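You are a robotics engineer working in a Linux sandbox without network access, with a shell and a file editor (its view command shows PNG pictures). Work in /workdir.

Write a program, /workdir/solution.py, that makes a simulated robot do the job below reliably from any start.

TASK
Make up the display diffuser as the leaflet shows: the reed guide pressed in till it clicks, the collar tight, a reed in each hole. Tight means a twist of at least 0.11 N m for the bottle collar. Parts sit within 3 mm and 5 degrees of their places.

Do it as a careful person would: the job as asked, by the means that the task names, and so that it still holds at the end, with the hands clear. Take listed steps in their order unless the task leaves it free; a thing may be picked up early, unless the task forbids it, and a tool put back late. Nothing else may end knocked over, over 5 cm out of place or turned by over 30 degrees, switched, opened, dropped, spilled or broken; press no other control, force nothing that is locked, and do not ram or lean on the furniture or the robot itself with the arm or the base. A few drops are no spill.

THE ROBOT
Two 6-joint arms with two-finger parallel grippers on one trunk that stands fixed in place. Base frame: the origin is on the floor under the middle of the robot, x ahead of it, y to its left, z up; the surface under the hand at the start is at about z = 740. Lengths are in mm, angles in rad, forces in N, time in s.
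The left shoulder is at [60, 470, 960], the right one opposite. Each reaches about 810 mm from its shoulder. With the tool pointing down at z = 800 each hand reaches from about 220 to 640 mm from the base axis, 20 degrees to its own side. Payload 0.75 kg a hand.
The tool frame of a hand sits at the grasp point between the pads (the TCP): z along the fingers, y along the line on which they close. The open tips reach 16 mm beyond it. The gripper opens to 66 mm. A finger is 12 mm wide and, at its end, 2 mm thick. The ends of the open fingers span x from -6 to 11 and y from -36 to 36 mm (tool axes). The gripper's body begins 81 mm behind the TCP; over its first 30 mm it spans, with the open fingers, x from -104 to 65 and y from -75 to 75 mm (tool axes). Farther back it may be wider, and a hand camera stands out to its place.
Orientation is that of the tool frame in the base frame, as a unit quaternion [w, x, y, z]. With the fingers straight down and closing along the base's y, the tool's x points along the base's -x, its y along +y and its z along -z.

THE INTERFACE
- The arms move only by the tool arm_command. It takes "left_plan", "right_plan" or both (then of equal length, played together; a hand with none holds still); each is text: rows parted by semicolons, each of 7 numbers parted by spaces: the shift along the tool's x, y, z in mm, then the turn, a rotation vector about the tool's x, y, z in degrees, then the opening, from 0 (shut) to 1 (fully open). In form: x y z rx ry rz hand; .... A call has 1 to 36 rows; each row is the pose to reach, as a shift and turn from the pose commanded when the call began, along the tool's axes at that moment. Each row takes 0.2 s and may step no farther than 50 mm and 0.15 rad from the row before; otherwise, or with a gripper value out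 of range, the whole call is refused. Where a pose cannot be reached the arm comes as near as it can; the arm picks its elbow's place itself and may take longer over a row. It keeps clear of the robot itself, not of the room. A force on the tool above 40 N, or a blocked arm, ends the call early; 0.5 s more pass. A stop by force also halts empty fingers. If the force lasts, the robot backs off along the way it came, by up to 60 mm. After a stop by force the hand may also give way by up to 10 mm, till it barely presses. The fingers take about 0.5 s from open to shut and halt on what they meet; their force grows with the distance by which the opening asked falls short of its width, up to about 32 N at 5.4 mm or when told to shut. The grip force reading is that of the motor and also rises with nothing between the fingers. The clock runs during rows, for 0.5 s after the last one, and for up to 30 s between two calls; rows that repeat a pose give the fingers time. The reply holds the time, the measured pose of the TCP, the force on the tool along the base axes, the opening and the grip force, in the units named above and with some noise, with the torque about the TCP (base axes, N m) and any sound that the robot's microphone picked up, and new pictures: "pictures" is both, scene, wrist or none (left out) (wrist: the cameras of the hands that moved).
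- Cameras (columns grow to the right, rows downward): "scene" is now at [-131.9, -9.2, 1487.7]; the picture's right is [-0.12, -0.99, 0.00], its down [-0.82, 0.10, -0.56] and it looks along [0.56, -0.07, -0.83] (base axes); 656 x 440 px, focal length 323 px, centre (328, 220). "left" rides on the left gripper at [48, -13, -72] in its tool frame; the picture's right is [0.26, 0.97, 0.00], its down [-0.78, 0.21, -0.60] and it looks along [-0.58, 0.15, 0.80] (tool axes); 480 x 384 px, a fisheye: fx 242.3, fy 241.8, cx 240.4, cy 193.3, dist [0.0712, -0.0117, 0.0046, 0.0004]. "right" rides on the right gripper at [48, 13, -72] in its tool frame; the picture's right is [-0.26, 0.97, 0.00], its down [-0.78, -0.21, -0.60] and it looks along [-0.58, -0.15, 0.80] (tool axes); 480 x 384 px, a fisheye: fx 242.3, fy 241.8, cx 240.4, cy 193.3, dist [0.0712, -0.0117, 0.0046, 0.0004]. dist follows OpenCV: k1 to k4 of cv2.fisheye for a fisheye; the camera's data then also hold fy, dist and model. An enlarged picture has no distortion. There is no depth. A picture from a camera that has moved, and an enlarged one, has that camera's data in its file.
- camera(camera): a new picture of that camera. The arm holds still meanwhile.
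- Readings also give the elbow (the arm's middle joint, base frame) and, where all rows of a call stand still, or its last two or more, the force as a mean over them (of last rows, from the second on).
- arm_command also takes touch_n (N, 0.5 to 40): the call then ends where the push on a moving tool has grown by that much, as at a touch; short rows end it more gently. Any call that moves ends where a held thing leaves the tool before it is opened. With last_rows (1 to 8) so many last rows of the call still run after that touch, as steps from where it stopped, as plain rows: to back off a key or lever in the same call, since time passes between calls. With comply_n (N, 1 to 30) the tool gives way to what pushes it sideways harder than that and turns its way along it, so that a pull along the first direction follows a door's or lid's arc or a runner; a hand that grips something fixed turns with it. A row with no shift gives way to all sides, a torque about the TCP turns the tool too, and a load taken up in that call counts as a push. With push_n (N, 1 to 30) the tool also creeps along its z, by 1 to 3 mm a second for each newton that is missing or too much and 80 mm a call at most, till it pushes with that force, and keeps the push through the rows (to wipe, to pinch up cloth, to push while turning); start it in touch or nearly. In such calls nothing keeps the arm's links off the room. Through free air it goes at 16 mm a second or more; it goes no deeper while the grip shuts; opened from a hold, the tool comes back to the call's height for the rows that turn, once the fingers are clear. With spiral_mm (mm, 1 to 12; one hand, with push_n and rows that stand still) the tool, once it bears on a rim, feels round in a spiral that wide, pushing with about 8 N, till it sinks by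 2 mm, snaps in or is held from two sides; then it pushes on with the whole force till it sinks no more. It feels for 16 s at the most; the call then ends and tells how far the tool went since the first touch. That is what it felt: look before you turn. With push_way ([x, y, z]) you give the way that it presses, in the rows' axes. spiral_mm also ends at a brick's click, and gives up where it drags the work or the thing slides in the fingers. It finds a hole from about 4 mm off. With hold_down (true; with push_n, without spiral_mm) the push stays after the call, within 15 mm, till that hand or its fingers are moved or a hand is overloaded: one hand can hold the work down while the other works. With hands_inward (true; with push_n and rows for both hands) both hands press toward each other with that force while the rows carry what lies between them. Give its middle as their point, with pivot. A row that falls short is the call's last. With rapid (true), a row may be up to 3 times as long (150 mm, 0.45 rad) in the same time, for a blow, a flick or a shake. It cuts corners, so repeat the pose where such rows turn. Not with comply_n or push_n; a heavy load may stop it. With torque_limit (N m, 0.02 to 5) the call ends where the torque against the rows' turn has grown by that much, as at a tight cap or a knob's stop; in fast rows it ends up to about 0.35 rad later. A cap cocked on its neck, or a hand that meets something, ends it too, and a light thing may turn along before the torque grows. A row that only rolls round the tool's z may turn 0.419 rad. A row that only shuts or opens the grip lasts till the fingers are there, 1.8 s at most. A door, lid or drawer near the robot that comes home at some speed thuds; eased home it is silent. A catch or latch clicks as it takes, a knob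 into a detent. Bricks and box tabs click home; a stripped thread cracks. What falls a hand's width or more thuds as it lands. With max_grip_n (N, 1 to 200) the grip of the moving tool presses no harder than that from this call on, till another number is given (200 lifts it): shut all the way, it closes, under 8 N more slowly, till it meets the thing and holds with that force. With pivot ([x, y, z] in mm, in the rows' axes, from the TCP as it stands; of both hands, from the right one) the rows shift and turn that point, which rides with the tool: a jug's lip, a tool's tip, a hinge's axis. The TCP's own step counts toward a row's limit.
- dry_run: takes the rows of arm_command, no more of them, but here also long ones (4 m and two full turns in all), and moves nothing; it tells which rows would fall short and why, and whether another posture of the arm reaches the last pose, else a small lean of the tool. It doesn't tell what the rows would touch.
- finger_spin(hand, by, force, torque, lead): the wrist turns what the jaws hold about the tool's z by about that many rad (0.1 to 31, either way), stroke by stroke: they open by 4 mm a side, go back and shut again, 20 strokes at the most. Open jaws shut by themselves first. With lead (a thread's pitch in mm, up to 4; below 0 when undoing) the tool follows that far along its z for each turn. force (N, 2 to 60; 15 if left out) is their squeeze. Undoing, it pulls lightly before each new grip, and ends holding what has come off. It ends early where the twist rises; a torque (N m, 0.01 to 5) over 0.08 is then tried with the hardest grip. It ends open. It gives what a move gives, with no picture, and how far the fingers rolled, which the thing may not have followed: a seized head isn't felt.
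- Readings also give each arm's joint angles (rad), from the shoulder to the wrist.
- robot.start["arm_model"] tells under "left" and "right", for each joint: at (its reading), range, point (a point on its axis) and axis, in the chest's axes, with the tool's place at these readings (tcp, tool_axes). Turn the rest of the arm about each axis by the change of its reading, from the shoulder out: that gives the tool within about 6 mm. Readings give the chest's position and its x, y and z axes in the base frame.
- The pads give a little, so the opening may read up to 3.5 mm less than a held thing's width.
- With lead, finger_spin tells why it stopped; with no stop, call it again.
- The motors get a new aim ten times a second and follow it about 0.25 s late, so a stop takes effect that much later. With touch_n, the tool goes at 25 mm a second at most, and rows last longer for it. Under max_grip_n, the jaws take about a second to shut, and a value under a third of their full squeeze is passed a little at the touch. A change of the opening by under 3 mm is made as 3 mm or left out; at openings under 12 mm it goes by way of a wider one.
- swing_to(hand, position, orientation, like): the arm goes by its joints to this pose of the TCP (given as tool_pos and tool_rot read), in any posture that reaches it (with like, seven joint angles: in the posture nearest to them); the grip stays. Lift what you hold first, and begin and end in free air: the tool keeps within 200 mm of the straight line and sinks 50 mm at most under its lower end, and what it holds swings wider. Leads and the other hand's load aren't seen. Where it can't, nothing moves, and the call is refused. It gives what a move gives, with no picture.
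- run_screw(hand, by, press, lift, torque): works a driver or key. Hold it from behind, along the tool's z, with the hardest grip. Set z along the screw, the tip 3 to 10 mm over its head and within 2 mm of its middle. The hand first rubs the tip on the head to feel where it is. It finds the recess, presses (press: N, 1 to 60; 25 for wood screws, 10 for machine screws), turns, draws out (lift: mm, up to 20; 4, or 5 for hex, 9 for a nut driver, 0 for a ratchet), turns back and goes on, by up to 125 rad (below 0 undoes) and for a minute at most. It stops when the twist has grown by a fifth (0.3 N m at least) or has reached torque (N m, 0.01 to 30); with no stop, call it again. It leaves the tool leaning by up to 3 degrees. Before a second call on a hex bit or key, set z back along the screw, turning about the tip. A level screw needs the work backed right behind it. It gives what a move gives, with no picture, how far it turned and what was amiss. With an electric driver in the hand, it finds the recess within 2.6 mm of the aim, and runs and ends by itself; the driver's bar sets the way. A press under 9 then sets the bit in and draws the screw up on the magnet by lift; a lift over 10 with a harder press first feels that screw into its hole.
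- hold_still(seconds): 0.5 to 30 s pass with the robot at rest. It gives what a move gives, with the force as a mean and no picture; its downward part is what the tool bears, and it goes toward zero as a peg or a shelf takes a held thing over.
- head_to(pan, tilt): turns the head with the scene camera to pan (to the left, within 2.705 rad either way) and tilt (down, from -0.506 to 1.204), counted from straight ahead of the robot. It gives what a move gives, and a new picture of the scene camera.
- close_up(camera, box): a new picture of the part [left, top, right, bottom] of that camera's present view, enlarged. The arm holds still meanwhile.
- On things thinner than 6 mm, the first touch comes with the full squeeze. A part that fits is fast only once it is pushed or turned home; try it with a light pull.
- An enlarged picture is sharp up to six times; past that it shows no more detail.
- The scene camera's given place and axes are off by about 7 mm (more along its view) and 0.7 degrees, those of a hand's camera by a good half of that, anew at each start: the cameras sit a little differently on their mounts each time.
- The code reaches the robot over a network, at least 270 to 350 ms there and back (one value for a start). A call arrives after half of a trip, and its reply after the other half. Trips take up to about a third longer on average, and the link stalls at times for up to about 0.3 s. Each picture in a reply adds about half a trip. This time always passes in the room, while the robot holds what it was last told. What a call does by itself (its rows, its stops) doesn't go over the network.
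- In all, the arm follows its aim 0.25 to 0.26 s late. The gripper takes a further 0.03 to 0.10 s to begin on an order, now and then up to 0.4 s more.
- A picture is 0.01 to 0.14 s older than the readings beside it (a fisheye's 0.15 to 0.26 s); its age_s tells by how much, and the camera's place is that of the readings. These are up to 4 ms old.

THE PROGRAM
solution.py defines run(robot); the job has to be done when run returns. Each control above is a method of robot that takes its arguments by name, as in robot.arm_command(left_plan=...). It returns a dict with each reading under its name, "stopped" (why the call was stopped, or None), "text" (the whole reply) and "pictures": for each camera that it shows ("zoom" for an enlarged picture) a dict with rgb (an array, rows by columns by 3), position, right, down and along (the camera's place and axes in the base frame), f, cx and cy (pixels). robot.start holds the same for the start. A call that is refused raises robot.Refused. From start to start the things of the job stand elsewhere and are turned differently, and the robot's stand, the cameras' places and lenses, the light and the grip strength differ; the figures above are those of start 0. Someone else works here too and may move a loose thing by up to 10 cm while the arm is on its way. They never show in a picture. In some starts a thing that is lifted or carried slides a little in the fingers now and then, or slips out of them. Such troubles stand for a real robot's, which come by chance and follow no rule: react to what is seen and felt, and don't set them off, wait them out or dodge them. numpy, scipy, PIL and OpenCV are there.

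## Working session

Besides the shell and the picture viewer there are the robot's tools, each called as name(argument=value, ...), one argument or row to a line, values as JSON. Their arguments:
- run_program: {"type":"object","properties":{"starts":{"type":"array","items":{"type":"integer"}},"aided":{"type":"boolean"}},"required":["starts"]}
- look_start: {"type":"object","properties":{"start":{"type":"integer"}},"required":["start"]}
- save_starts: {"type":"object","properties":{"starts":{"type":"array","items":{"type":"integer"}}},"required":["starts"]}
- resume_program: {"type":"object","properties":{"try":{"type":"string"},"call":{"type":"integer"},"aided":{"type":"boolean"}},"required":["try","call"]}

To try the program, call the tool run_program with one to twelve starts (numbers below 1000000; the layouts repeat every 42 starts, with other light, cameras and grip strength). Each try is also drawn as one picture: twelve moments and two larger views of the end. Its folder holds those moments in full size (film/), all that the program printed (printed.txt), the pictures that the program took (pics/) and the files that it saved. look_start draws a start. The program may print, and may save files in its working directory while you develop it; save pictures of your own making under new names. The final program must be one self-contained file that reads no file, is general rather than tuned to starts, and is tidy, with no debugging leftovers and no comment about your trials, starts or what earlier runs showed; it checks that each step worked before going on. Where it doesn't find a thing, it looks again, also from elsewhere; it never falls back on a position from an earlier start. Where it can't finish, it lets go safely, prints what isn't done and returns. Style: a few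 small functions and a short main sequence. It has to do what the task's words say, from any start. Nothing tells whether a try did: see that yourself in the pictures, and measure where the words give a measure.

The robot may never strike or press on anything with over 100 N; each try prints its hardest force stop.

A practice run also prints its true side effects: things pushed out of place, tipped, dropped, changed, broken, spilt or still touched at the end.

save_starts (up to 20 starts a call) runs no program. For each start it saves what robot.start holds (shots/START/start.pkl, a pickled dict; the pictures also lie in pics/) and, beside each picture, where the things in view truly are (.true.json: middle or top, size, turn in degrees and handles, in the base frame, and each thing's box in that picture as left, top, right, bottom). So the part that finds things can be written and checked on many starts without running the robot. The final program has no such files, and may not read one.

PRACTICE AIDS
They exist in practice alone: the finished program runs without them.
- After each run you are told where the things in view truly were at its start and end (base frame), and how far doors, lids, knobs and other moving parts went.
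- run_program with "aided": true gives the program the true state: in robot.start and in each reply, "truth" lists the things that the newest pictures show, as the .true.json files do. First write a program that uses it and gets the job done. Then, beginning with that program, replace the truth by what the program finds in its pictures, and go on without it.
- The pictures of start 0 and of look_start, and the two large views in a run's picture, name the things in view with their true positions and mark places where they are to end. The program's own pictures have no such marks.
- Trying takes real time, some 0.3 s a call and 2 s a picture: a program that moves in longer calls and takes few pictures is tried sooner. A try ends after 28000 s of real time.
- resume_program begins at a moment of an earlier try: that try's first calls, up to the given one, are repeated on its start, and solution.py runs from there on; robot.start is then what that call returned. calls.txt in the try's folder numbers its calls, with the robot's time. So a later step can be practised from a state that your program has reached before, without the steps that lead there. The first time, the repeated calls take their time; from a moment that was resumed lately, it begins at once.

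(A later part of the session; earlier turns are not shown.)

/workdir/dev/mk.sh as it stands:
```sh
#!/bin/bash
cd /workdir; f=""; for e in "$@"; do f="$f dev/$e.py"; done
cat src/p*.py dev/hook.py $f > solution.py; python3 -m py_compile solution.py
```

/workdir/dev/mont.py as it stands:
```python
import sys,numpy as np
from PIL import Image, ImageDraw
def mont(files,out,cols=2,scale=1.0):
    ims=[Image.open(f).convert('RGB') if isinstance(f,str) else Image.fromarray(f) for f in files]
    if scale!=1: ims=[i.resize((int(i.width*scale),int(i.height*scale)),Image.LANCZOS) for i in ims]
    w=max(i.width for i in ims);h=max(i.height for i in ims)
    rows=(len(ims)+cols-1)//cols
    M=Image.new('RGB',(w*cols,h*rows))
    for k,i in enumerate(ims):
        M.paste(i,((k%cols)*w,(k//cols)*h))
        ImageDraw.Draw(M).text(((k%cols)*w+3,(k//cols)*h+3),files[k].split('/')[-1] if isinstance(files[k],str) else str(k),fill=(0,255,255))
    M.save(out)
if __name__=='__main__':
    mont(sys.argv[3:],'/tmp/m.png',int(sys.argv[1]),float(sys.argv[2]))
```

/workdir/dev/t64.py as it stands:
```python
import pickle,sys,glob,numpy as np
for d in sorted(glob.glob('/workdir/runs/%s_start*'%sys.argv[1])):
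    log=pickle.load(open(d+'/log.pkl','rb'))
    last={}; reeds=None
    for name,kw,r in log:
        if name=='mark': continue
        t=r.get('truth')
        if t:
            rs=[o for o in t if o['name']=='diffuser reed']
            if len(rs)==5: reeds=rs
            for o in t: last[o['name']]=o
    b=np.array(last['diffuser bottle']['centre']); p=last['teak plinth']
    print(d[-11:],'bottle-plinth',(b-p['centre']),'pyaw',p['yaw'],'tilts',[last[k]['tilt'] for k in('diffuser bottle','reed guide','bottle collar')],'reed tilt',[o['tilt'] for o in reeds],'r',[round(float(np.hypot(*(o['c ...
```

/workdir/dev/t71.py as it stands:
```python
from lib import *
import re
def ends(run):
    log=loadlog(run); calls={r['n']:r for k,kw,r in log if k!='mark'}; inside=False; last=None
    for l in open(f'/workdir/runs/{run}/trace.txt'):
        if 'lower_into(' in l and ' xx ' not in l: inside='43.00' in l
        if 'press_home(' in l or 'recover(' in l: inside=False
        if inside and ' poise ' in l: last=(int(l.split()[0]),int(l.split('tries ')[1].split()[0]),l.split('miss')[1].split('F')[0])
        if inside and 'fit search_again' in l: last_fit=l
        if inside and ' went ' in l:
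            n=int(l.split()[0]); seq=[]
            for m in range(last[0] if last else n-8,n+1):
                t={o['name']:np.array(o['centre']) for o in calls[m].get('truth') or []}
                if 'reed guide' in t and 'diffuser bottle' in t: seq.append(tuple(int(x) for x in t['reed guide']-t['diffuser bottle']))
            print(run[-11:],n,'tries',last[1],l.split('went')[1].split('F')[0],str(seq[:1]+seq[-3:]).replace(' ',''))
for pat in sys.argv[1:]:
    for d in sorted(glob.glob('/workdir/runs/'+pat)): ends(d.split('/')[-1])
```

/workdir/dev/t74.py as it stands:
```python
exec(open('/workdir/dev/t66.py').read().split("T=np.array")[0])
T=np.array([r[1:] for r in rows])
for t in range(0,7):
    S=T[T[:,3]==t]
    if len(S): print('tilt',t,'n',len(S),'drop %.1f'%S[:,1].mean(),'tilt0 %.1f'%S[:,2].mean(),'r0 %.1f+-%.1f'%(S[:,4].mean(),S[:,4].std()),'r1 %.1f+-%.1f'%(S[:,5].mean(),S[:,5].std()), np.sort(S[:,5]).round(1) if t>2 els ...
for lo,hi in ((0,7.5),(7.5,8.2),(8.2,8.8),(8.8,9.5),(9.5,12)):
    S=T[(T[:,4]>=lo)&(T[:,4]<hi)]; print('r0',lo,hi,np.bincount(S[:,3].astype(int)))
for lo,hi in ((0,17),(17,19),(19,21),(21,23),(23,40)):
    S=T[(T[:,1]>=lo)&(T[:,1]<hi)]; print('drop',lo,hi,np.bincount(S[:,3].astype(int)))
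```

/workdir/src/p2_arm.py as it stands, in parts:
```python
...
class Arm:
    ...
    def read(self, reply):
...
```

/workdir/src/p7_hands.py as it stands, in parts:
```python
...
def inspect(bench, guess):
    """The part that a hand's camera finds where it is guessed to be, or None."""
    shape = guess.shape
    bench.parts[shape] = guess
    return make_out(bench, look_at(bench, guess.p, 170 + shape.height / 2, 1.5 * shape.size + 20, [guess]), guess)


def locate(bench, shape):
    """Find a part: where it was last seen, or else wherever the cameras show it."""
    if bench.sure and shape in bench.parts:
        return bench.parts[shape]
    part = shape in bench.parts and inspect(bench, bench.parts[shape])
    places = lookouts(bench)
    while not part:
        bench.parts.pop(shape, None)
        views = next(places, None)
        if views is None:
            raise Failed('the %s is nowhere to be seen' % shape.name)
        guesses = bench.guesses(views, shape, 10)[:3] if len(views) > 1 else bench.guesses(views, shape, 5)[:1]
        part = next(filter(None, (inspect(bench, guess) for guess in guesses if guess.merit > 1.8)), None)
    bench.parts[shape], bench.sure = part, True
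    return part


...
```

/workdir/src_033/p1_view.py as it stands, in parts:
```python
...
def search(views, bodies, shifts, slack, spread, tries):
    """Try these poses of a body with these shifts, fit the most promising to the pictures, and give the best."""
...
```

```bash
cd /workdir; cat > dev/t75.py <<'EOF'
from lib import *
import re
rows=[]
for pat in sys.argv[1:]:
  for d in sorted(glob.glob('/workdir/runs/%s_start*'%pat)):
    L=open(d+'/trace.txt').read().split('\n')
    for i,l in enumerate(L):
        if re.search(r' inspect\(',l):
            name=l.split('inspect(')[1].split('@')[0]; j=i+1; fs=[]; ind=len(l[12:])-len(l[12:].lstrip())
            while j<len(L) and len(L[j][12:])-len(L[j][12:].lstrip())>ind:
                m=re.search(r'fit \S+ 1 (.*?)@\[(.*?)\] tilt (\S+) m(\S+) s(\S+) n\d+ d \[.*?\] ?(TRUE \[(.*?)\] tilt (\d+))?',L[j])
                if m: fs.append((float(m[4])+3*float(m[5]),m[1],float(m[4]),float(m[5]),np.linalg.norm(np.array(m[2].split(),float)-np.array(m[7].split(','),float)) if m[7] else 99,float(m[3]),m[8]))
                j+=1
            if fs:
                ok='= inspect' in L[j]; b=max(fs); rows.append((name,ok,b[4]<8 and b[1]==name,b[2]*b[3],b[1:],d[-11:],l[:4]))
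for name in('bottle','reed guide','collar'):
    for ok,true in((1,1),(1,0),(0,1),(0,0)):
        S=sorted([r for r in rows if r[0]==name and r[1]==ok and r[2]==true],key=lambda r:r[3]*(1 if true else -1))
        print(name,'accepted' if ok else 'rejected','true' if true else 'false',len(S))
        for r in S[:4]: print('    %.2f %s m%.1f s%.2f err %.0f tilt %.0f %s'%(r[3],*r[4]),r[5],r[6])
EOF
python3 dev/t75.py 029 030 033 038
```

```text
bottle accepted true 59
    1.70 bottle m3.2 s0.53 err 5 tilt 6 0 /030_start0  100
    2.41 bottle m3.4 s0.71 err 3 tilt 91 90 038_start89  171
    2.55 bottle m3.5 s0.73 err 3 tilt 92 90 /029_start5  170
    2.69 bottle m3.9 s0.69 err 1 tilt 90 90 /029_start5  104
bottle accepted false 0
bottle rejected true 0
bottle rejected false 3
    0.85 bottle m1.6 s0.53 err 30 tilt 8 0 /029_start1  226
    0.45 bottle m1.1 s0.41 err 74 tilt 61 0 038_start94  156
    0.21 bottle m0.6 s0.35 err 70 tilt 156 0 38_start100  139
reed guide accepted true 86
    2.21 reed guide m4.1 s0.54 err 3 tilt 20 0 /030_start6  119
    2.29 reed guide m4.4 s0.52 err 2 tilt 19 0 /029_start6  120
    2.48 reed guide m3.5 s0.71 err 2 tilt 0 0 038_start97  213
    2.63 reed guide m3.6 s0.73 err 3 tilt 71 71 033_start52  170
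reed guide accepted false 2
    4.56 reed guide m5.3 s0.86 err 11 tilt 90 90 038_start92  265
    4.36 reed guide m4.4 s0.99 err 11 tilt 0 0 038_start92  305
reed guide rejected true 0
reed guide rejected false 25
    4.96 collar m6.2 s0.80 err 1 tilt 1 0 038_start96  119
    4.90 collar m6.2 s0.79 err 3 tilt 1 0 038_start88  111
    4.82 collar m6.1 s0.79 err 2 tilt 1 0 030_start11  113
    4.81 collar m5.8 s0.83 err 2 tilt 18 15 033_start52  131
collar accepted true 81
    2.53 collar m3.2 s0.79 err 1 tilt 90 90 /030_start2  445
    2.57 collar m3.9 s0.66 err 5 tilt 90 90 038_start92  418
    2.75 collar m3.4 s0.81 err 2 tilt 90 90 /030_start2  365
    2.89 collar m4.9 s0.59 err 1 tilt 179 180 /030_start2  407
collar accepted false 0
collar rejected true 0
collar rejected false 5
    1.55 collar m2.5 s0.62 err 98 tilt 64 0 038_start97  543
    0.16 reed guide m0.6 s0.27 err 193 tilt 106 0 /030_start2  395
    0.04 collar m0.2 s0.20 err 51 tilt 118 180 /030_start2  312
    -0.00 reed guide m-0.6 s0.00 err 224 tilt 19 0 038_start88  307
```

```bash
cd /workdir; awk '$1>=255 && $1<=325' runs/038_start92/trace.txt | grep -E 'inspect|take|let_go|put_down|check_grip|fit' | cut -c1-190; sed -i 's/for guess in guesses if guess.merit > 1.8/for guess in guesses if guess.merit > 1.4/' src/p7_hands.py
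```

```text
 262  538.8   let_go(right)
 265  543.1   inspect(reed guide@[ 481.9 -315.5  755.1] tilt 89.8)
 271  556.2    fit make_out 1 reed guide@[ 477.3 -315.1  755.2] tilt 90.1 m5.3 s0.84 n110 d [-4.6  0.4  0.1] TRUE [486.0, -309.0, 754.0] tilt 90 yaw -171.0 0.2s
 271  556.2    fit make_out 1 reed guide@[ 477.3 -315.1  755.3] tilt 90.0 m5.3 s0.86 n109 d [ 0. -0. -0.] TRUE [486.0, -309.0, 754.0] tilt 90 yaw -171.0 0.2s
 271  556.2    fit make_out 1 collar@[ 474.8 -308.3  762.8] tilt 99.9 m0.1 s0.16 n116 d [-6.  -1.   0.3] TRUE [189.0, 170.0, 752.0] tilt 0 yaw -91.0 0.2s
 271  556.2    fit make_out 1 reed guide@[ 470.4 -311.7  766. ] tilt 3.7 m-0.3 s0.16 n67 d [-1.9  4.2 -4.5] TRUE [486.0, -309.0, 754.0] tilt 90 yaw -171.0 0.2s
 271  556.2   = inspect reed guide@[ 477.3 -315.1  755.3] tilt 90.0 m5.3 s0.86 n109
 271  556.2  take(pick(right cost 1.6 lean -40 grip 3.5), reed guide@[ 477.3 -315.1  755.3] tilt 90.0 m5.3 s0.86 n109)
 278  577.7   fit take 1 reed guide@[ 477.9 -314.   754.9] tilt 90.2 m4.1 s0.86 n66 d [ 0.6  1.1 -0.4] TRUE [486.0, -309.0, 754.0] tilt 90 yaw -171.0 0.2s
 289  592.5  check_grip(right)
 291  593.8   fit search_again 1 reed guide@[ 474.6 -284.   777. ] tilt 89.0 m3.4 s0.75 n44 d [ 1.1 -0.6 -0.4] TRUE [482.0, -278.0, 777.0] tilt 90 yaw -171.0 0.4s
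 291  593.8   fit search_again 1 reed guide@[ 474.5 -283.5  777. ] tilt 89.4 m3.3 s0.81 n43 d [ 1.  -0.2 -0.3] TRUE [482.0, -278.0, 777.0] tilt 90 yaw -171.0 0.2s
 291  593.8   fit search_again 1 reed guide@[ 474.6 -284.   777. ] tilt 88.9 m3.4 s0.77 n44 d [ 0. -0. -0.] TRUE [482.0, -278.0, 777.0] tilt 90 yaw -171.0 0.2s
 291  593.8  = check_grip True
 291  593.8  put_down(right, right)
 302  614.5   let_go(right)
 305  618.8   inspect(reed guide@[ 481.  -315.1  749.2] tilt 0.0)
 311  631.3    fit make_out 1 reed guide@[ 481.4 -314.3  748. ] tilt 0.2 m4.3 s0.97 n67 d [ 0.3  0.8 -1.2] TRUE [490.0, -308.0, 747.0] tilt 0 yaw -89.0 0.2s
 311  631.3    fit make_out 1 reed guide@[ 481.4 -314.3  748. ] tilt 0.2 m4.4 s0.97 n67 d [-0. -0.  0.] TRUE [490.0, -308.0, 747.0] tilt 0 yaw -89.0 0.1s
 311  631.3    fit make_out 1 collar@[ 479.7 -314.2  757.9] tilt 19.0 m0.8 s0.15 n196 d [0.6 0.5 1.6] TRUE [189.0, 170.0, 752.0] tilt 0 yaw -91.0 0.2s
 311  631.3    fit make_out 1 reed guide@[ 481.3 -314.3  748.1] tilt 0.1 m4.4 s0.99 n67 d [ 3.2  0.5 -9.1] TRUE [490.0, -308.0, 747.0] tilt 0 yaw -89.0 0.2s
 311  631.3   = inspect reed guide@[ 481.3 -314.3  748.1] tilt 0.1 m4.4 s0.99 n67
 311  631.3  take(pick(right cost 0.5 lean 0 grip 3.5), reed guide@[ 481.3 -314.3  748.1] tilt 0.1 m4.4 s0.99 n67)
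 316  641.5   fit take 1 reed guide@[ 481.1 -314.2  747.9] tilt 0.1 m4.5 s1.00 n66 d [-0.2  0.1 -0.1] TRUE [490.0, -308.0, 747.0] tilt 0 yaw -89.0 0.2s
```

```bash
cd /workdir; dev/mk.sh
```

```text
(no output)
```

run_program(
  starts=[126,127,129,130,132,135,137,138,141,143,144,145],
  aided=true,
)

```text
start 126: the program ran to its end; ended at 1295 s after 721 calls; force stops 0; side effects: none; picture: runs/039_start126/film.png
truly, at the start (base frame, mm): diffuser bottle middle [420.0, 200.0, 792.0], turned -90.0 degrees; diffuser reed middle [336.0, -140.0, 762.0], turned -180.0 degrees; diffuser reed middle [358.0, -140.0, 762.0], turned -180.0 degrees; diffuser reed middle [380.0, -140.0, 762.0], turned -180.0 degrees; diffuser reed middle [402.0, -140.0, 762.0], turned -180.0 degrees; diffuser reed middle [424.0, -140.0, 762.0], turned -180.0 degrees; reed guide middle [355.0, 200.0, 756.0], turned -56.0 degrees; bottle collar middle [411.0, 271.0, 761.0], turned 16.0 degrees; teak plinth middle [390.0, 70.0, 761.0], turned -90.0 degrees; diffuser parts board middle [380.0, 50.0, 751.0], turned -90.0 degrees; diffuser leaflet middle [733.0, 41.0, 873.0], turned -95.0 degrees
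truly, at the end (base frame, mm): diffuser bottle middle [389.0, 70.0, 798.0], turned 123.0 degrees; diffuser reed middle [393.0, 64.0, 860.0], turned 58.0 degrees; diffuser reed middle [383.0, 68.0, 860.0], turned 57.0 degrees; diffuser reed middle [381.0, 75.0, 860.0], turned 59.0 degrees; diffuser reed middle [399.0, 72.0, 860.0], turned 57.0 degrees; diffuser reed middle [391.0, 80.0, 860.0], turned 58.0 degrees; reed guide middle [389.0, 70.0, 842.0], turned 124.0 degrees; bottle collar middle [389.0, 70.0, 840.0], turned 33.0 degrees
t=1294 calls 721 survey 82; bottle 82; guide 113; collar 306; reed 116; reed 89; reed 88; reed 81; reed 97

start 127: the program ran to its end; ended at 1353 s after 739 calls; force stops 0; side effects: none; picture: runs/039_start127/film.png
truly, at the start (base frame, mm): diffuser bottle middle [510.0, 252.0, 792.0], turned -125.0 degrees; diffuser reed middle [386.0, -90.0, 762.0], turned -180.0 degrees; diffuser reed middle [408.0, -90.0, 762.0], turned -180.0 degrees; diffuser reed middle [430.0, -90.0, 762.0], turned -180.0 degrees; diffuser reed middle [452.0, -90.0, 762.0], turned -180.0 degrees; diffuser reed middle [474.0, -90.0, 762.0], turned -180.0 degrees; reed guide middle [322.0, 303.0, 748.0], turned 48.0 degrees; bottle collar middle [406.0, 330.0, 761.0], turned 76.0 degrees; diffuser parts board middle [430.0, 100.0, 751.0], turned -90.0 degrees; teak plinth middle [440.0, 120.0, 761.0], turned -90.0 degrees
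truly, at the end (base frame, mm): diffuser bottle middle [437.0, 121.0, 798.0], turned 90.0 degrees; diffuser reed middle [433.0, 116.0, 860.0], turned 57.0 degrees; diffuser reed middle [430.0, 123.0, 860.0], turned 58.0 degrees; diffuser reed middle [443.0, 118.0, 860.0], turned 57.0 degrees; diffuser reed middle [433.0, 130.0, 860.0], turned 58.0 degrees; diffuser reed middle [442.0, 126.0, 860.0], turned 57.0 degrees; reed guide middle [437.0, 121.0, 842.0], turned -129.0 degrees; bottle collar middle [437.0, 121.0, 840.0], turned 101.0 degrees
t=1353 calls 739 survey 85; bottle 101; guide 121; collar 294; reed 127; reed 126; reed 90; reed 82; reed 79

start 129: the program ran to its end; ended at 1421 s after 786 calls; force stops 0; side effects: none; picture: runs/039_start129/film.png
truly, at the start (base frame, mm): diffuser bottle middle [406.0, 212.0, 792.0], turned 91.0 degrees; diffuser reed middle [286.0, -140.0, 762.0], turned -180.0 degrees; diffuser reed middle [308.0, -140.0, 762.0], turned -180.0 degrees; diffuser reed middle [330.0, -140.0, 762.0], turned -180.0 degrees; diffuser reed middle [352.0, -140.0, 762.0], turned -180.0 degrees; diffuser reed middle [374.0, -140.0, 762.0], turned -180.0 degrees; reed guide middle [330.0, 189.0, 756.0], turned -34.0 degrees; bottle collar middle [223.0, 264.0, 758.0], turned -68.0 degrees; teak plinth middle [340.0, 70.0, 761.0], turned -90.0 degrees; diffuser parts board middle [330.0, 50.0, 751.0], turned -90.0 degrees; diffuser leaflet middle [682.0, -47.0, 873.0], turned -97.0 degrees
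truly, at the end (base frame, mm): diffuser bottle middle [338.0, 71.0, 798.0], turned 70.0 degrees; diffuser reed middle [332.0, 67.0, 860.0], turned 65.0 degrees; diffuser reed middle [341.0, 62.0, 860.0], turned 62.0 degrees; diffuser reed middle [335.0, 77.0, 860.0], turned 63.0 degrees; diffuser reed middle [345.0, 72.0, 860.0], turned 62.0 degrees; diffuser reed middle [344.0, 79.0, 860.0], turned 62.0 degrees; reed guide middle [338.0, 71.0, 842.0], turned -173.0 degrees; bottle collar middle [338.0, 71.0, 840.0], turned 87.0 degrees
t410 Setback: the reed guide is no longer where it was
t=1421 calls 786 survey 101; bottle 78; guide 196; collar 308; reed 132; reed 91; reed 96; reed 88; reed 90

start 130: the program ran to its end; ended at 1684 s after 835 calls; force stops 4, the hardest at 48 N; side effects: none; picture: runs/039_start130/film.png
truly, at the start (base frame, mm): diffuser bottle middle [559.0, 184.0, 792.0], turned -53.0 degrees; diffuser reed middle [436.0, -190.0, 762.0], turned -180.0 degrees; diffuser reed middle [458.0, -190.0, 762.0], turned -180.0 degrees; diffuser reed middle [480.0, -190.0, 762.0], turned -180.0 degrees; diffuser reed middle [502.0, -190.0, 762.0], turned -180.0 degrees; diffuser reed middle [524.0, -190.0, 762.0], turned -180.0 degrees; reed guide middle [372.0, 178.0, 748.0], turned -43.0 degrees; bottle collar middle [439.0, 224.0, 761.0], turned -45.0 degrees; diffuser parts board middle [480.0, 0.0, 751.0], turned -90.0 degrees; teak plinth middle [490.0, 20.0, 761.0], turned -90.0 degrees
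truly, at the end (base frame, mm): diffuser bottle middle [491.0, 228.0, 792.0], turned -44.0 degrees; diffuser reed middle [435.0, -189.0, 762.0], turned 180.0 degrees; diffuser reed middle [457.0, -189.0, 762.0], turned 180.0 degrees; diffuser reed middle [479.0, -189.0, 762.0], turned 180.0 degrees; diffuser reed middle [501.0, -189.0, 762.0], turned 180.0 degrees; diffuser reed middle [523.0, -189.0, 762.0], turned 180.0 degrees; reed guide middle [491.0, 228.0, 836.0], turned 135.0 degrees; bottle collar middle [491.0, 228.0, 834.0], turned 47.0 degrees
t1140 Setback: the collar has slid in the fingers
t1164 Setback: the left arm was stopped on its way
t1174 Setback: the left hand was stopped
t1178 Setback: the collar has slipped out of the fingers
t1684 Stopped: the collar is nowhere to be seen. Not done: the collar, a reed, a reed, a reed, a reed, a reed.
t=1684 calls 835 survey 94; bottle 82; guide 210

start 132: the program ran to its end; ended at 1527 s after 800 calls; force stops 0; side effects: none; picture: runs/039_start132/film.png
truly, at the start (base frame, mm): diffuser bottle middle [445.0, 164.0, 788.0], turned -14.0 degrees; diffuser reed middle [286.0, -190.0, 762.0], turned 180.0 degrees; diffuser reed middle [308.0, -190.0, 762.0], turned 180.0 degrees; diffuser reed middle [330.0, -190.0, 762.0], turned 180.0 degrees; diffuser reed middle [352.0, -190.0, 762.0], turned 180.0 degrees; diffuser reed middle [374.0, -190.0, 762.0], turned 180.0 degrees; reed guide middle [346.0, 123.0, 756.0], turned -29.0 degrees; bottle collar middle [270.0, 216.0, 761.0], turned -71.0 degrees; teak plinth middle [340.0, 20.0, 761.0], turned -90.0 degrees; diffuser parts board middle [330.0, 0.0, 751.0], turned -90.0 degrees; diffuser leaflet middle [658.0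, -79.0, 873.0], turned -76.0 degrees
truly, at the end (base frame, mm): diffuser bottle middle [338.0, 22.0, 798.0], turned 130.0 degrees; diffuser reed middle [338.0, 29.0, 860.0], turned 60.0 degrees; diffuser reed middle [346.0, 20.0, 860.0], turned 59.0 degrees; diffuser reed middle [331.0, 28.0, 860.0], turned 61.0 degrees; diffuser reed middle [339.0, 13.0, 860.0], turned 59.0 degrees; diffuser reed middle [329.0, 18.0, 860.0], turned 60.0 degrees; reed guide middle [338.0, 22.0, 842.0], turned -163.0 degrees; bottle collar middle [338.0, 22.0, 840.0], turned -134.0 degrees
t=1526 calls 800 survey 95; bottle 173; guide 136; collar 346; reed 124; reed 94; reed 99; reed 104; reed 91

start 135: the program ran to its end; ended at 1620 s after 853 calls; force stops 0; side effects: none; picture: runs/039_start135/film.png
truly, at the start (base frame, mm): diffuser bottle middle [499.0, -137.0, 788.0], turned 144.0 degrees; diffuser reed middle [336.0, -340.0, 762.0], turned 180.0 degrees; diffuser reed middle [358.0, -340.0, 762.0], turned 180.0 degrees; diffuser reed middle [380.0, -340.0, 762.0], turned 180.0 degrees; diffuser reed middle [402.0, -340.0, 762.0], turned 180.0 degrees; diffuser reed middle [424.0, -340.0, 762.0], turned 180.0 degrees; reed guide middle [520.0, 36.0, 747.0], turned 104.0 degrees; bottle collar middle [365.0, 89.0, 761.0], turned -77.0 degrees; teak plinth middle [390.0, -130.0, 761.0], turned -90.0 degrees; diffuser parts board middle [380.0, -150.0, 751.0], turned -90.0 degrees; diffuser leaflet middle [709.0, -212.0, 873.0], turned -76.0 degrees
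truly, at the end (base frame, mm): diffuser bottle middle [387.0, -132.0, 798.0], turned -93.0 degrees; diffuser reed middle [392.0, -128.0, 860.0], turned 46.0 degrees; diffuser reed middle [396.0, -133.0, 860.0], turned 44.0 degrees; diffuser reed middle [384.0, -126.0, 860.0], turned 46.0 degrees; diffuser reed middle [388.0, -142.0, 860.0], turned 45.0 degrees; diffuser reed middle [378.0, -135.0, 860.0], turned 47.0 degrees; reed guide middle [387.0, -132.0, 842.0], turned 112.0 degrees; bottle collar middle [387.0, -132.0, 840.0], turned 163.0 degrees
t1155 Setback: the fingers have not got the reed
t=1620 calls 853 survey 102; bottle 108; guide 276; collar 279; reed 136; reed 164; reed 98; reed 108; reed 100

start 137: the program ran to its end; ended at 1474 s after 771 calls; force stops 0; side effects: none; picture: runs/039_start137/film.png
truly, at the start (base frame, mm): diffuser bottle middle [420.0, 110.0, 792.0], turned -76.0 degrees; diffuser reed middle [286.0, -240.0, 762.0], turned -180.0 degrees; diffuser reed middle [308.0, -240.0, 762.0], turned -180.0 degrees; diffuser reed middle [330.0, -240.0, 762.0], turned -180.0 degrees; diffuser reed middle [352.0, -240.0, 762.0], turned -180.0 degrees; diffuser reed middle [374.0, -240.0, 762.0], turned -180.0 degrees; reed guide middle [310.0, 86.0, 756.0], turned -117.0 degrees; bottle collar middle [330.0, 195.0, 761.0], turned -90.0 degrees; teak plinth middle [340.0, -30.0, 761.0], turned -90.0 degrees; diffuser parts board middle [330.0, -50.0, 751.0], turned -90.0 degrees; diffuser leaflet middle [644.0, -55.0, 873.0], turned -83.0 degrees
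truly, at the end (base frame, mm): diffuser bottle middle [339.0, -31.0, 798.0], turned -90.0 degrees; diffuser reed middle [347.0, -26.0, 860.0], turned 56.0 degrees; diffuser reed middle [339.0, -22.0, 860.0], turned 56.0 degrees; diffuser reed middle [343.0, -38.0, 860.0], turned 56.0 degrees; diffuser reed middle [333.0, -29.0, 860.0], turned 58.0 degrees; diffuser reed middle [336.0, -37.0, 860.0], turned 58.0 degrees; reed guide middle [339.0, -31.0, 842.0], turned -135.0 degrees; bottle collar middle [339.0, -31.0, 840.0], turned 53.0 degrees
t593 Setback: the collar is no longer where it was
t=1474 calls 771 survey 95; bottle 114; guide 124; collar 395; reed 123; reed 88; reed 94; reed 94; reed 92

start 138: the program ran to its end; ended at 1645 s after 863 calls; force stops 0; side effects: none; picture: runs/039_start138/film.png
truly, at the start (base frame, mm): diffuser bottle middle [548.0, -94.0, 788.0], turned -156.0 degrees; diffuser reed middle [386.0, -290.0, 762.0], turned 180.0 degrees; diffuser reed middle [408.0, -290.0, 762.0], turned 180.0 degrees; diffuser reed middle [430.0, -290.0, 762.0], turned 180.0 degrees; diffuser reed middle [452.0, -290.0, 762.0], turned 180.0 degrees; diffuser reed middle [474.0, -290.0, 762.0], turned 180.0 degrees; reed guide middle [478.0, 76.0, 756.0], turned -61.0 degrees; bottle collar middle [294.0, -80.0, 752.0], turned 176.0 degrees; teak plinth middle [440.0, -80.0, 761.0], turned -90.0 degrees; diffuser parts board middle [430.0, -100.0, 751.0], turned -90.0 degrees; diffuser leaflet middle [774.0, -202.0, 873.0], turned -103.0 degrees
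truly, at the end (base frame, mm): diffuser bottle middle [436.0, -83.0, 798.0], turned -88.0 degrees; diffuser reed middle [434.0, -74.0, 860.0], turned 48.0 degrees; diffuser reed middle [440.0, -92.0, 860.0], turned 46.0 degrees; diffuser reed middle [426.0, -82.0, 860.0], turned 48.0 degrees; diffuser reed middle [431.0, -88.0, 860.0], turned 46.0 degrees; diffuser reed middle [442.0, -80.0, 860.0], turned 46.0 degrees; reed guide middle [436.0, -83.0, 842.0], turned -142.0 degrees; bottle collar middle [436.0, -83.0, 840.0], turned -53.0 degrees
t759 Setback: the collar is no longer where it was
t=1644 calls 863 survey 136; bottle 99; guide 274; collar 353; reed 133; reed 96; reed 87; reed 99; reed 107

start 141: the program ran to its end; ended at 1422 s after 782 calls; force stops 0; side effects: none; picture: runs/039_start141/film.png
truly, at the start (base frame, mm): diffuser bottle middle [445.0, -8.0, 788.0], turned -169.0 degrees; diffuser reed middle [286.0, -90.0, 762.0], turned 180.0 degrees; diffuser reed middle [308.0, -90.0, 762.0], turned 180.0 degrees; diffuser reed middle [330.0, -90.0, 762.0], turned 180.0 degrees; diffuser reed middle [352.0, -90.0, 762.0], turned 180.0 degrees; diffuser reed middle [374.0, -90.0, 762.0], turned 180.0 degrees; reed guide middle [240.0, 25.0, 756.0], turned -24.0 degrees; bottle collar middle [199.0, 188.0, 752.0], turned -72.0 degrees; teak plinth middle [340.0, 120.0, 761.0], turned -90.0 degrees; diffuser parts board middle [330.0, 100.0, 751.0], turned -90.0 degrees; diffuser leaflet middle [682.0, 100.0, 873.0], turned -110.0 degrees
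truly, at the end (base frame, mm): diffuser bottle middle [335.0, 125.0, 798.0], turned 1.0 degrees; diffuser reed middle [343.0, 130.0, 860.0], turned 65.0 degrees; diffuser reed middle [331.0, 130.0, 860.0], turned 65.0 degrees; diffuser reed middle [336.0, 118.0, 860.0], turned 65.0 degrees; diffuser reed middle [326.0, 125.0, 860.0], turned 65.0 degrees; diffuser reed middle [342.0, 123.0, 860.0], turned 64.0 degrees; reed guide middle [335.0, 125.0, 842.0], turned -44.0 degrees; bottle collar middle [335.0, 125.0, 840.0], turned 92.0 degrees
t440 Setback: the reed guide is no longer where it was
t=1422 calls 782 survey 106; bottle 106; guide 160; collar 319; reed 113; reed 88; reed 89; reed 112; reed 94

start 143: the program ran to its end; ended at 1367 s after 735 calls; force stops 0; side effects: none; picture: runs/039_start143/film.png
truly, at the start (base frame, mm): diffuser bottle middle [421.0, 77.0, 792.0], turned 91.0 degrees; diffuser reed middle [336.0, -290.0, 762.0], turned -180.0 degrees; diffuser reed middle [358.0, -290.0, 762.0], turned -180.0 degrees; diffuser reed middle [380.0, -290.0, 762.0], turned -180.0 degrees; diffuser reed middle [402.0, -290.0, 762.0], turned -180.0 degrees; diffuser reed middle [424.0, -290.0, 762.0], turned -180.0 degrees; reed guide middle [297.0, -200.0, 756.0], turned -128.0 degrees; bottle collar middle [300.0, 131.0, 761.0], turned 167.0 degrees; teak plinth middle [390.0, -80.0, 761.0], turned -90.0 degrees; diffuser parts board middle [380.0, -100.0, 751.0], turned -90.0 degrees; diffuser leaflet middle [728.0, -167.0, 873.0], turned -78.0 degrees
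truly, at the end (base frame, mm): diffuser bottle middle [387.0, -84.0, 798.0], turned 80.0 degrees; diffuser reed middle [384.0, -74.0, 860.0], turned 50.0 degrees; diffuser reed middle [387.0, -93.0, 860.0], turned 50.0 degrees; diffuser reed middle [378.0, -83.0, 860.0], turned 51.0 degrees; diffuser reed middle [394.0, -87.0, 860.0], turned 49.0 degrees; diffuser reed middle [392.0, -77.0, 860.0], turned 49.0 degrees; reed guide middle [387.0, -84.0, 842.0], turned 171.0 degrees; bottle collar middle [387.0, -84.0, 840.0], turned -45.0 degrees
t=1367 calls 735 survey 92; bottle 114; guide 115; collar 306; reed 124; reed 96; reed 96; reed 88; reed 93

start 144: the program ran to its end; ended at 1472 s after 772 calls; force stops 0; side effects: none; picture: runs/039_start144/film.png
truly, at the start (base frame, mm): diffuser bottle middle [413.0, 77.0, 792.0], turned -68.0 degrees; diffuser reed middle [286.0, -290.0, 762.0], turned -180.0 degrees; diffuser reed middle [308.0, -290.0, 762.0], turned -180.0 degrees; diffuser reed middle [330.0, -290.0, 762.0], turned -180.0 degrees; diffuser reed middle [352.0, -290.0, 762.0], turned -180.0 degrees; diffuser reed middle [374.0, -290.0, 762.0], turned -180.0 degrees; reed guide middle [321.0, 81.0, 756.0], turned 21.0 degrees; bottle collar middle [431.0, 158.0, 760.0], turned 174.0 degrees; diffuser parts board middle [330.0, -100.0, 751.0], turned -90.0 degrees; teak plinth middle [340.0, -80.0, 761.0], turned -90.0 degrees; diffuser leaflet middle [656.0, -137.0, 873.0], turned -91.0 degrees
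truly, at the end (base frame, mm): diffuser bottle middle [337.0, -82.0, 798.0], turned -16.0 degrees; diffuser reed middle [335.0, -88.0, 860.0], turned 54.0 degrees; diffuser reed middle [327.0, -81.0, 860.0], turned 54.0 degrees; diffuser reed middle [344.0, -88.0, 860.0], turned 52.0 degrees; diffuser reed middle [338.0, -74.0, 860.0], turned 54.0 degrees; diffuser reed middle [343.0, -79.0, 860.0], turned 53.0 degrees; reed guide middle [337.0, -82.0, 842.0], turned 77.0 degrees; bottle collar middle [337.0, -82.0, 840.0], turned -39.0 degrees
t=1472 calls 772 survey 97; bottle 130; guide 127; collar 365; reed 130; reed 92; reed 96; reed 97; reed 89

start 145: the program ran to its end; ended at 1477 s after 794 calls; force stops 0; side effects: none; picture: runs/039_start145/film.png
truly, at the start (base frame, mm): diffuser bottle middle [420.0, 100.0, 792.0], turned -90.0 degrees; diffuser reed middle [336.0, -240.0, 762.0], turned -180.0 degrees; diffuser reed middle [358.0, -240.0, 762.0], turned -180.0 degrees; diffuser reed middle [380.0, -240.0, 762.0], turned -180.0 degrees; diffuser reed middle [402.0, -240.0, 762.0], turned -180.0 degrees; diffuser reed middle [424.0, -240.0, 762.0], turned -180.0 degrees; reed guide middle [348.0, 130.0, 756.0], turned -160.0 degrees; bottle collar middle [441.0, 190.0, 761.0], turned -110.0 degrees; teak plinth middle [390.0, -30.0, 761.0], turned -90.0 degrees; diffuser parts board middle [380.0, -50.0, 751.0], turned -90.0 degrees
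truly, at the end (base frame, mm): diffuser bottle middle [389.0, -30.0, 798.0], turned -70.0 degrees; diffuser reed middle [395.0, -29.0, 860.0], turned 52.0 degrees; diffuser reed middle [389.0, -21.0, 860.0], turned 53.0 degrees; diffuser reed middle [385.0, -36.0, 860.0], turned 52.0 degrees; diffuser reed middle [381.0, -25.0, 860.0], turned 53.0 degrees; diffuser reed middle [393.0, -35.0, 860.0], turned 51.0 degrees; reed guide middle [389.0, -30.0, 842.0], turned -153.0 degrees; bottle collar middle [389.0, -30.0, 840.0], turned 92.0 degrees
t364 Setback: the bottle has slipped out of the fingers
t=1477 calls 794 survey 89; bottle 182; guide 111; collar 345; reed 127; reed 87; reed 100; reed 95; reed 95
```

```bash
cd /workdir; python3 dev/t74.py 039; python3 dev/t64.py 039 | cut -c1-220; python3 dev/t71.py '039*' | cut -c1-130
```

```text
tilt 0 n 6 drop 18.3 tilt0 0.2 r0 7.6+-0.5 r1 7.8+-0.8 
tilt 1 n 29 drop 19.4 tilt0 0.3 r0 7.5+-0.7 r1 7.8+-1.2 
tilt 2 n 17 drop 19.1 tilt0 0.3 r0 8.0+-0.8 r1 8.5+-1.3 
tilt 3 n 2 drop 19.0 tilt0 0.5 r0 8.2+-1.0 r1 8.6+-1.4 [ 7.2 10. ]
tilt 6 n 1 drop 20.0 tilt0 1.0 r0 10.3+-0.0 r1 10.4+-0.0 [10.4]
r0 0 7.5 [ 3 13  6  1]
r0 7.5 8.2 [ 2 11  2]
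r0 8.2 8.8 [1 2 7]
r0 8.8 9.5 [0 3 2 1]
r0 9.5 12 [0 0 0 0 0 0 1]
drop 0 17 [2 4 5]
drop 17 19 [1 4 2]
drop 19 21 [ 1 10  5  2  0  0  1]
drop 21 23 [2 7]
drop 23 40 [0 4 5]
39_start126 bottle-plinth [ 0.  0. 37.] pyaw -91.0 tilts [0, 0, 0] reed tilt [1, 1, 2, 1, 2] r [7.2, 6.3, 9.4, 10.2, 10.2]
39_start127 bottle-plinth [-1.  0. 37.] pyaw -91.0 tilts [0, 0, 0] reed tilt [1, 2, 1, 2, 0] r [6.4, 7.3, 6.7, 9.8, 7.1]
39_start129 bottle-plinth [-1. -1. 37.] pyaw -91.0 tilts [0, 0, 0] reed tilt [1, 3, 2, 2, 2] r [7.2, 9.5, 6.7, 7.1, 10.0]
39_start130 bottle-plinth [ 11. 198.  31.] pyaw -91.0 tilts [0, 0, 0] reed tilt [90, 90, 90, 90, 90] r [420.7, 418.4, 417.2, 417.1, 418.2]
39_start132 bottle-plinth [ 0.  0. 37.] pyaw -91.0 tilts [0, 0, 0] reed tilt [2, 0, 1, 1, 2] r [7.0, 8.2, 9.2, 9.1, 9.8]
39_start135 bottle-plinth [ 0.  0. 37.] pyaw -91.0 tilts [0, 0, 0] reed tilt [2, 1, 1, 2, 1] r [6.4, 9.1, 6.7, 10.0, 9.5]
39_start137 bottle-plinth [ 0.  0. 37.] pyaw -91.0 tilts [0, 0, 0] reed tilt [2, 2, 2, 1, 1] r [9.4, 9.0, 8.1, 6.3, 6.7]
39_start138 bottle-plinth [ 0.  0. 37.] pyaw -91.0 tilts [0, 0, 0] reed tilt [2, 1, 3, 1, 1] r [9.2, 9.8, 10.0, 7.1, 6.7]
39_start141 bottle-plinth [-1.  0. 37.] pyaw -91.0 tilts [0, 0, 0] reed tilt [2, 1, 1, 2, 2] r [9.4, 6.4, 7.1, 9.0, 7.3]
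39_start143 bottle-plinth [ 0. -1. 37.] pyaw -91.0 tilts [0, 0, 0] reed tilt [6, 2, 1, 0, 1] r [10.4, 9.0, 9.1, 7.6, 8.6]
39_start144 bottle-plinth [-1. -1. 37.] pyaw -91.0 tilts [0, 0, 0] reed tilt [1, 2, 1, 1, 2] r [6.3, 10.0, 9.2, 8.1, 6.7]
39_start145 bottle-plinth [ 0.  0. 37.] pyaw -91.0 tilts [0, 0, 0] reed tilt [0, 1, 3, 0, 1] r [6.1, 9.0, 7.2, 9.4, 6.4]
39_start126 226 tries 2  [ 0.24 -0.31 -9.43]  [(0,-2,55),(0,-1,46),(0,-1,45),(0,-1,45)]
39_start127 241 tries 5  [  0.75  -0.82 -11.4 ]  [(0,-1,56),(0,0,45),(1,0,45),(0,0,45)]
39_start129 253 tries 4  [ 0.32 -1.99 -4.67]  [(-1,0,55),(-1,-1,50),(-1,-2,50),(-1,-2,50)]
39_start129 276 tries 5  [  0.43  -1.4  -10.92]  [(0,2,55),(0,0,45),(0,0,45),(0,0,45)]
39_start130 237 tries 10  [ 1.81 -1.39 -3.02]  [(-1,1,57),(0,0,55),(1,0,54),(1,0,54)]
39_start130 278 tries 8  [ -0.12  -1.88 -11.98]  [(0,2,57),(0,0,45),(1,0,45),(0,0,45)]
39_start132 277 tries 4  [ 0.84 -2.72 -5.35]  [(0,0,56),(0,-2,50),(0,-2,50),(0,-2,50)]
39_start132 294 tries 3  [  0.48  -1.39 -11.  ]  [(0,1,56),(0,0,45),(0,1,45),(0,0,45)]
39_start135 320 tries 6  [ 0.66  0.67 -8.93]  [(-1,-1,56),(0,0,47),(0,0,47),(0,0,47)]
39_start137 245 tries 4  [  0.72   0.28 -11.1 ]  [(0,0,56),(0,0,45),(0,0,45),(0,0,45)]
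39_start138 291 tries 1  [ 1.36  1.55 -5.08]  [(1,0,56),(2,1,51),(2,1,50),(2,1,50)]
39_start138 311 tries 5  [ 0.47  0.04 -4.11]  [(0,-1,54),(0,-1,50),(0,-1,50),(0,-2,50)]
39_start138 339 tries 7  [ 1.06  1.64 -7.77]  [(0,-1,53),(0,-1,45),(1,0,45),(1,0,45)]
39_start141 264 tries 1  [ -0.44  -0.14 -12.3 ]  [(0,0,57),(0,0,45),(0,0,45),(0,0,45)]
39_start143 239 tries 1  [  0.59   0.37 -10.52]  [(0,0,55),(0,0,45),(0,0,45),(0,0,45)]
39_start144 252 tries 4  [  0.28   0.59 -11.08]  [(0,0,56),(0,0,45),(0,1,45),(0,1,45)]
39_start145 266 tries 3  [  0.56   1.02 -11.51]  [(0,0,57),(0,0,45),(0,0,45),(0,1,45)]
```

```bash
cd /workdir; awk '/STEP screw_collar/{f=1} f' runs/039_start130/trace.txt | grep -vE 'fit |= anchored|anchored\(|poise|feel\(| went|grip\(' | awk '$2<1260' | cut -c1-210 | tail -75
```

```text
 599 1102.2  = twist False
 599 1102.2  twists [0.04, 0.03, 0.09, 0.11, 0.08] drag 0.05 F [-3.5  1.9 13.8]
 599 1102.2  let_go(left)
 602 1106.3  best_stroke(left, collar@[478.2  31.3 831.9] tilt 1.2)
 602 1106.3  = best_stroke [2.00, collar@[ 5.4  7.  13. ] tilt 168.5, z[ 0.19  0.04 -0.98]]
 602 1106.3  travel(left, [463.7  22.4 881.8], z[ 0.19  0.04 -0.98])
 605 1113.6  height_on(left, collar, bottle@[482.2  28.9 799. ] tilt 0.0, 41.50)
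 608 1115.4  = height_on 42.31
 608 1115.4  clasp(left, collar@[480.2  31.  841.3] tilt 0.0, collar@[ 5.4  7.  13. ] tilt 168.5, z[ 0.19  0.04 -0.98])
 615 1127.5  twist(left, 2.00)
 621 1140.0  xx twist Setback the collar has slid in the fingers
 621 1140.0 xx tighten Setback the collar has slid in the fingers
 621 1140.0 PRINT Setback: the collar has slid in the fingers
 621 1140.0 recover()
 623 1141.5  = check_grip False
 623 1141.5  put_down(left, left)
 623 1141.5   travel(left, [450.4 235.5 805.1], z[ 0.17 -0.1  -0.98])
 626 1154.3    !! arm_command stopped in row 3 (left hand): the force on the tool passed its limit at 48 N (the readings are from after the stop); the commanded pose is now the measured one stops so far: 1, the
 627 1156.1    !! hold_still  stops so far: 1, the hardest at 48 N
 628 1158.1    !! arm_command stopped in row 6 (left hand): the force on the tool passed its limit at 46 N (the readings are from after the stop); the commanded pose is now the measured one stops so far: 2, the
 629 1159.9    !! hold_still  stops so far: 2, the hardest at 48 N
 630 1162.0    !! arm_command stopped in row 7 (left hand): the force on the tool passed its limit at 46 N (the readings are from after the stop); the commanded pose is now the measured one stops so far: 3, the
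 631 1163.8    !! hold_still  stops so far: 3, the hardest at 48 N
 631 1163.8   xx travel Setback the left arm was stopped on its way
 631 1163.8  xx put_down Setback the left arm was stopped on its way
 631 1163.8  PRINT Setback: the left arm was stopped on its way
 632 1165.1   !! hold_still  stops so far: 3, the hardest at 48 N
 633 1165.1  = check_grip False
 633 1165.1  put_down(left, left)
 633 1165.1   travel(left, [451.1 235.2 817.1], z[ 0.17 -0.1  -0.98])
 634 1168.8    !! arm_command  stops so far: 3, the hardest at 48 N
 636 1171.8   !! arm_command stopped in row 6 (left hand): the force on the tool passed its limit at 43 N (the readings are from after the stop); the commanded pose is now the measured one stops so far: 4, the 
 637 1173.5   !! hold_still  stops so far: 4, the hardest at 48 N
 637 1173.5  xx put_down Setback the left hand was stopped
 637 1173.5  PRINT Setback: the left hand was stopped
 638 1174.8   !! hold_still  stops so far: 4, the hardest at 48 N
 639 1174.8  = check_grip False
 639 1174.8  put_down(left, left)
 639 1174.8   travel(left, [451.7 234.9 829.1], z[ 0.17 -0.1  -0.98])
 640 1178.3    !! arm_command  stops so far: 4, the hardest at 48 N
 640 1178.3   xx travel Setback the collar has slipped out of the fingers
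 640 1178.3  xx put_down Setback the collar has slipped out of the fingers
 640 1178.3  PRINT Setback: the collar has slipped out of the fingers
 641 1178.3 locate(collar)
 641 1178.3  inspect(collar@[462.  241.1 761. ] tilt 0.0)
 642 1180.7    !! arm_command  stops so far: 4, the hardest at 48 N
 642 1180.7   travel(left, [449.1 231.5 861.2], z[ 0. -0. -1.])
 643 1184.5    !! arm_command  stops so far: 4, the hardest at 48 N
 645 1187.0   !! hold_still  stops so far: 4, the hardest at 48 N
 646 1187.0  travel(left, [ 310.  470. 1050.], z[ 0.  0. -1.])
 647 1194.5   !! arm_command  stops so far: 4, the hardest at 48 N
 648 1198.3   !! arm_command  stops so far: 4, the hardest at 48 N
 652 1199.3  guesses([], collar, 10) -> [collar@[568.1 255.6 757.3] tilt 7.2 m1.6 s0.56 n187, collar@[501.5 250.9 770.8] tilt 87.2 m1.6 s0.64 n118, collar@[468.4 217.  771.5] tilt 47.1 m1.1 s0.48 n118]
 652 1199.3  inspect(collar@[568.1 255.6 757.3] tilt 7.2 m1.6 s0.56 n187)
 652 1199.3   travel(left, [555.2 246.  857.5], z[ 0. -0. -1.])
 653 1207.8    !! arm_command  stops so far: 4, the hardest at 48 N
 654 1212.6    !! arm_command  stops so far: 4, the hardest at 48 N
 655 1214.0    !! arm_command  stops so far: 4, the hardest at 48 N
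 657 1216.5   !! hold_still  stops so far: 4, the hardest at 48 N
 658 1216.5  inspect(collar@[501.5 250.9 770.8] tilt 87.2 m1.6 s0.64 n118)
 658 1216.5   travel(left, [488.7 241.4 871. ], z[ 0. -0. -1.])
 659 1223.6    !! arm_command  stops so far: 4, the hardest at 48 N
 661 1226.0   !! hold_still  stops so far: 4, the hardest at 48 N
 662 1226.0  travel(left, [188.1 222.9 934.2], z[-0. -0. -1.])
 663 1233.6   !! arm_command  stops so far: 4, the hardest at 48 N
 664 1238.2   !! arm_command  stops so far: 4, the hardest at 48 N
 666 1240.7  !! hold_still  stops so far: 4, the hardest at 48 N
 667 1240.7  guesses([], collar, 5) -> [collar@[203.3  54.  765.9] tilt 90.4 m2.3 s0.58 n117, collar@[184.7 184.4 760.9] tilt 90.0 m1.4 s0.54 n76]
 667 1240.7  inspect(collar@[203.3  54.  765.9] tilt 90.4 m2.3 s0.58 n117)
 667 1240.7   travel(left, [203.9  53.1 866.1], z[-0.  0. -1.])
 668 1247.5    !! arm_command  stops so far: 4, the hardest at 48 N
 669 1249.5    !! arm_command  stops so far: 4, the hardest at 48 N
 671 1251.9   !! hold_still  stops so far: 4, the hardest at 48 N
 672 1251.9  travel(left, [188.1  82.9 934.2], z[-0. -0. -1.])
 673 1259.3   !! arm_command  stops so far: 4, the hardest at 48 N
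```

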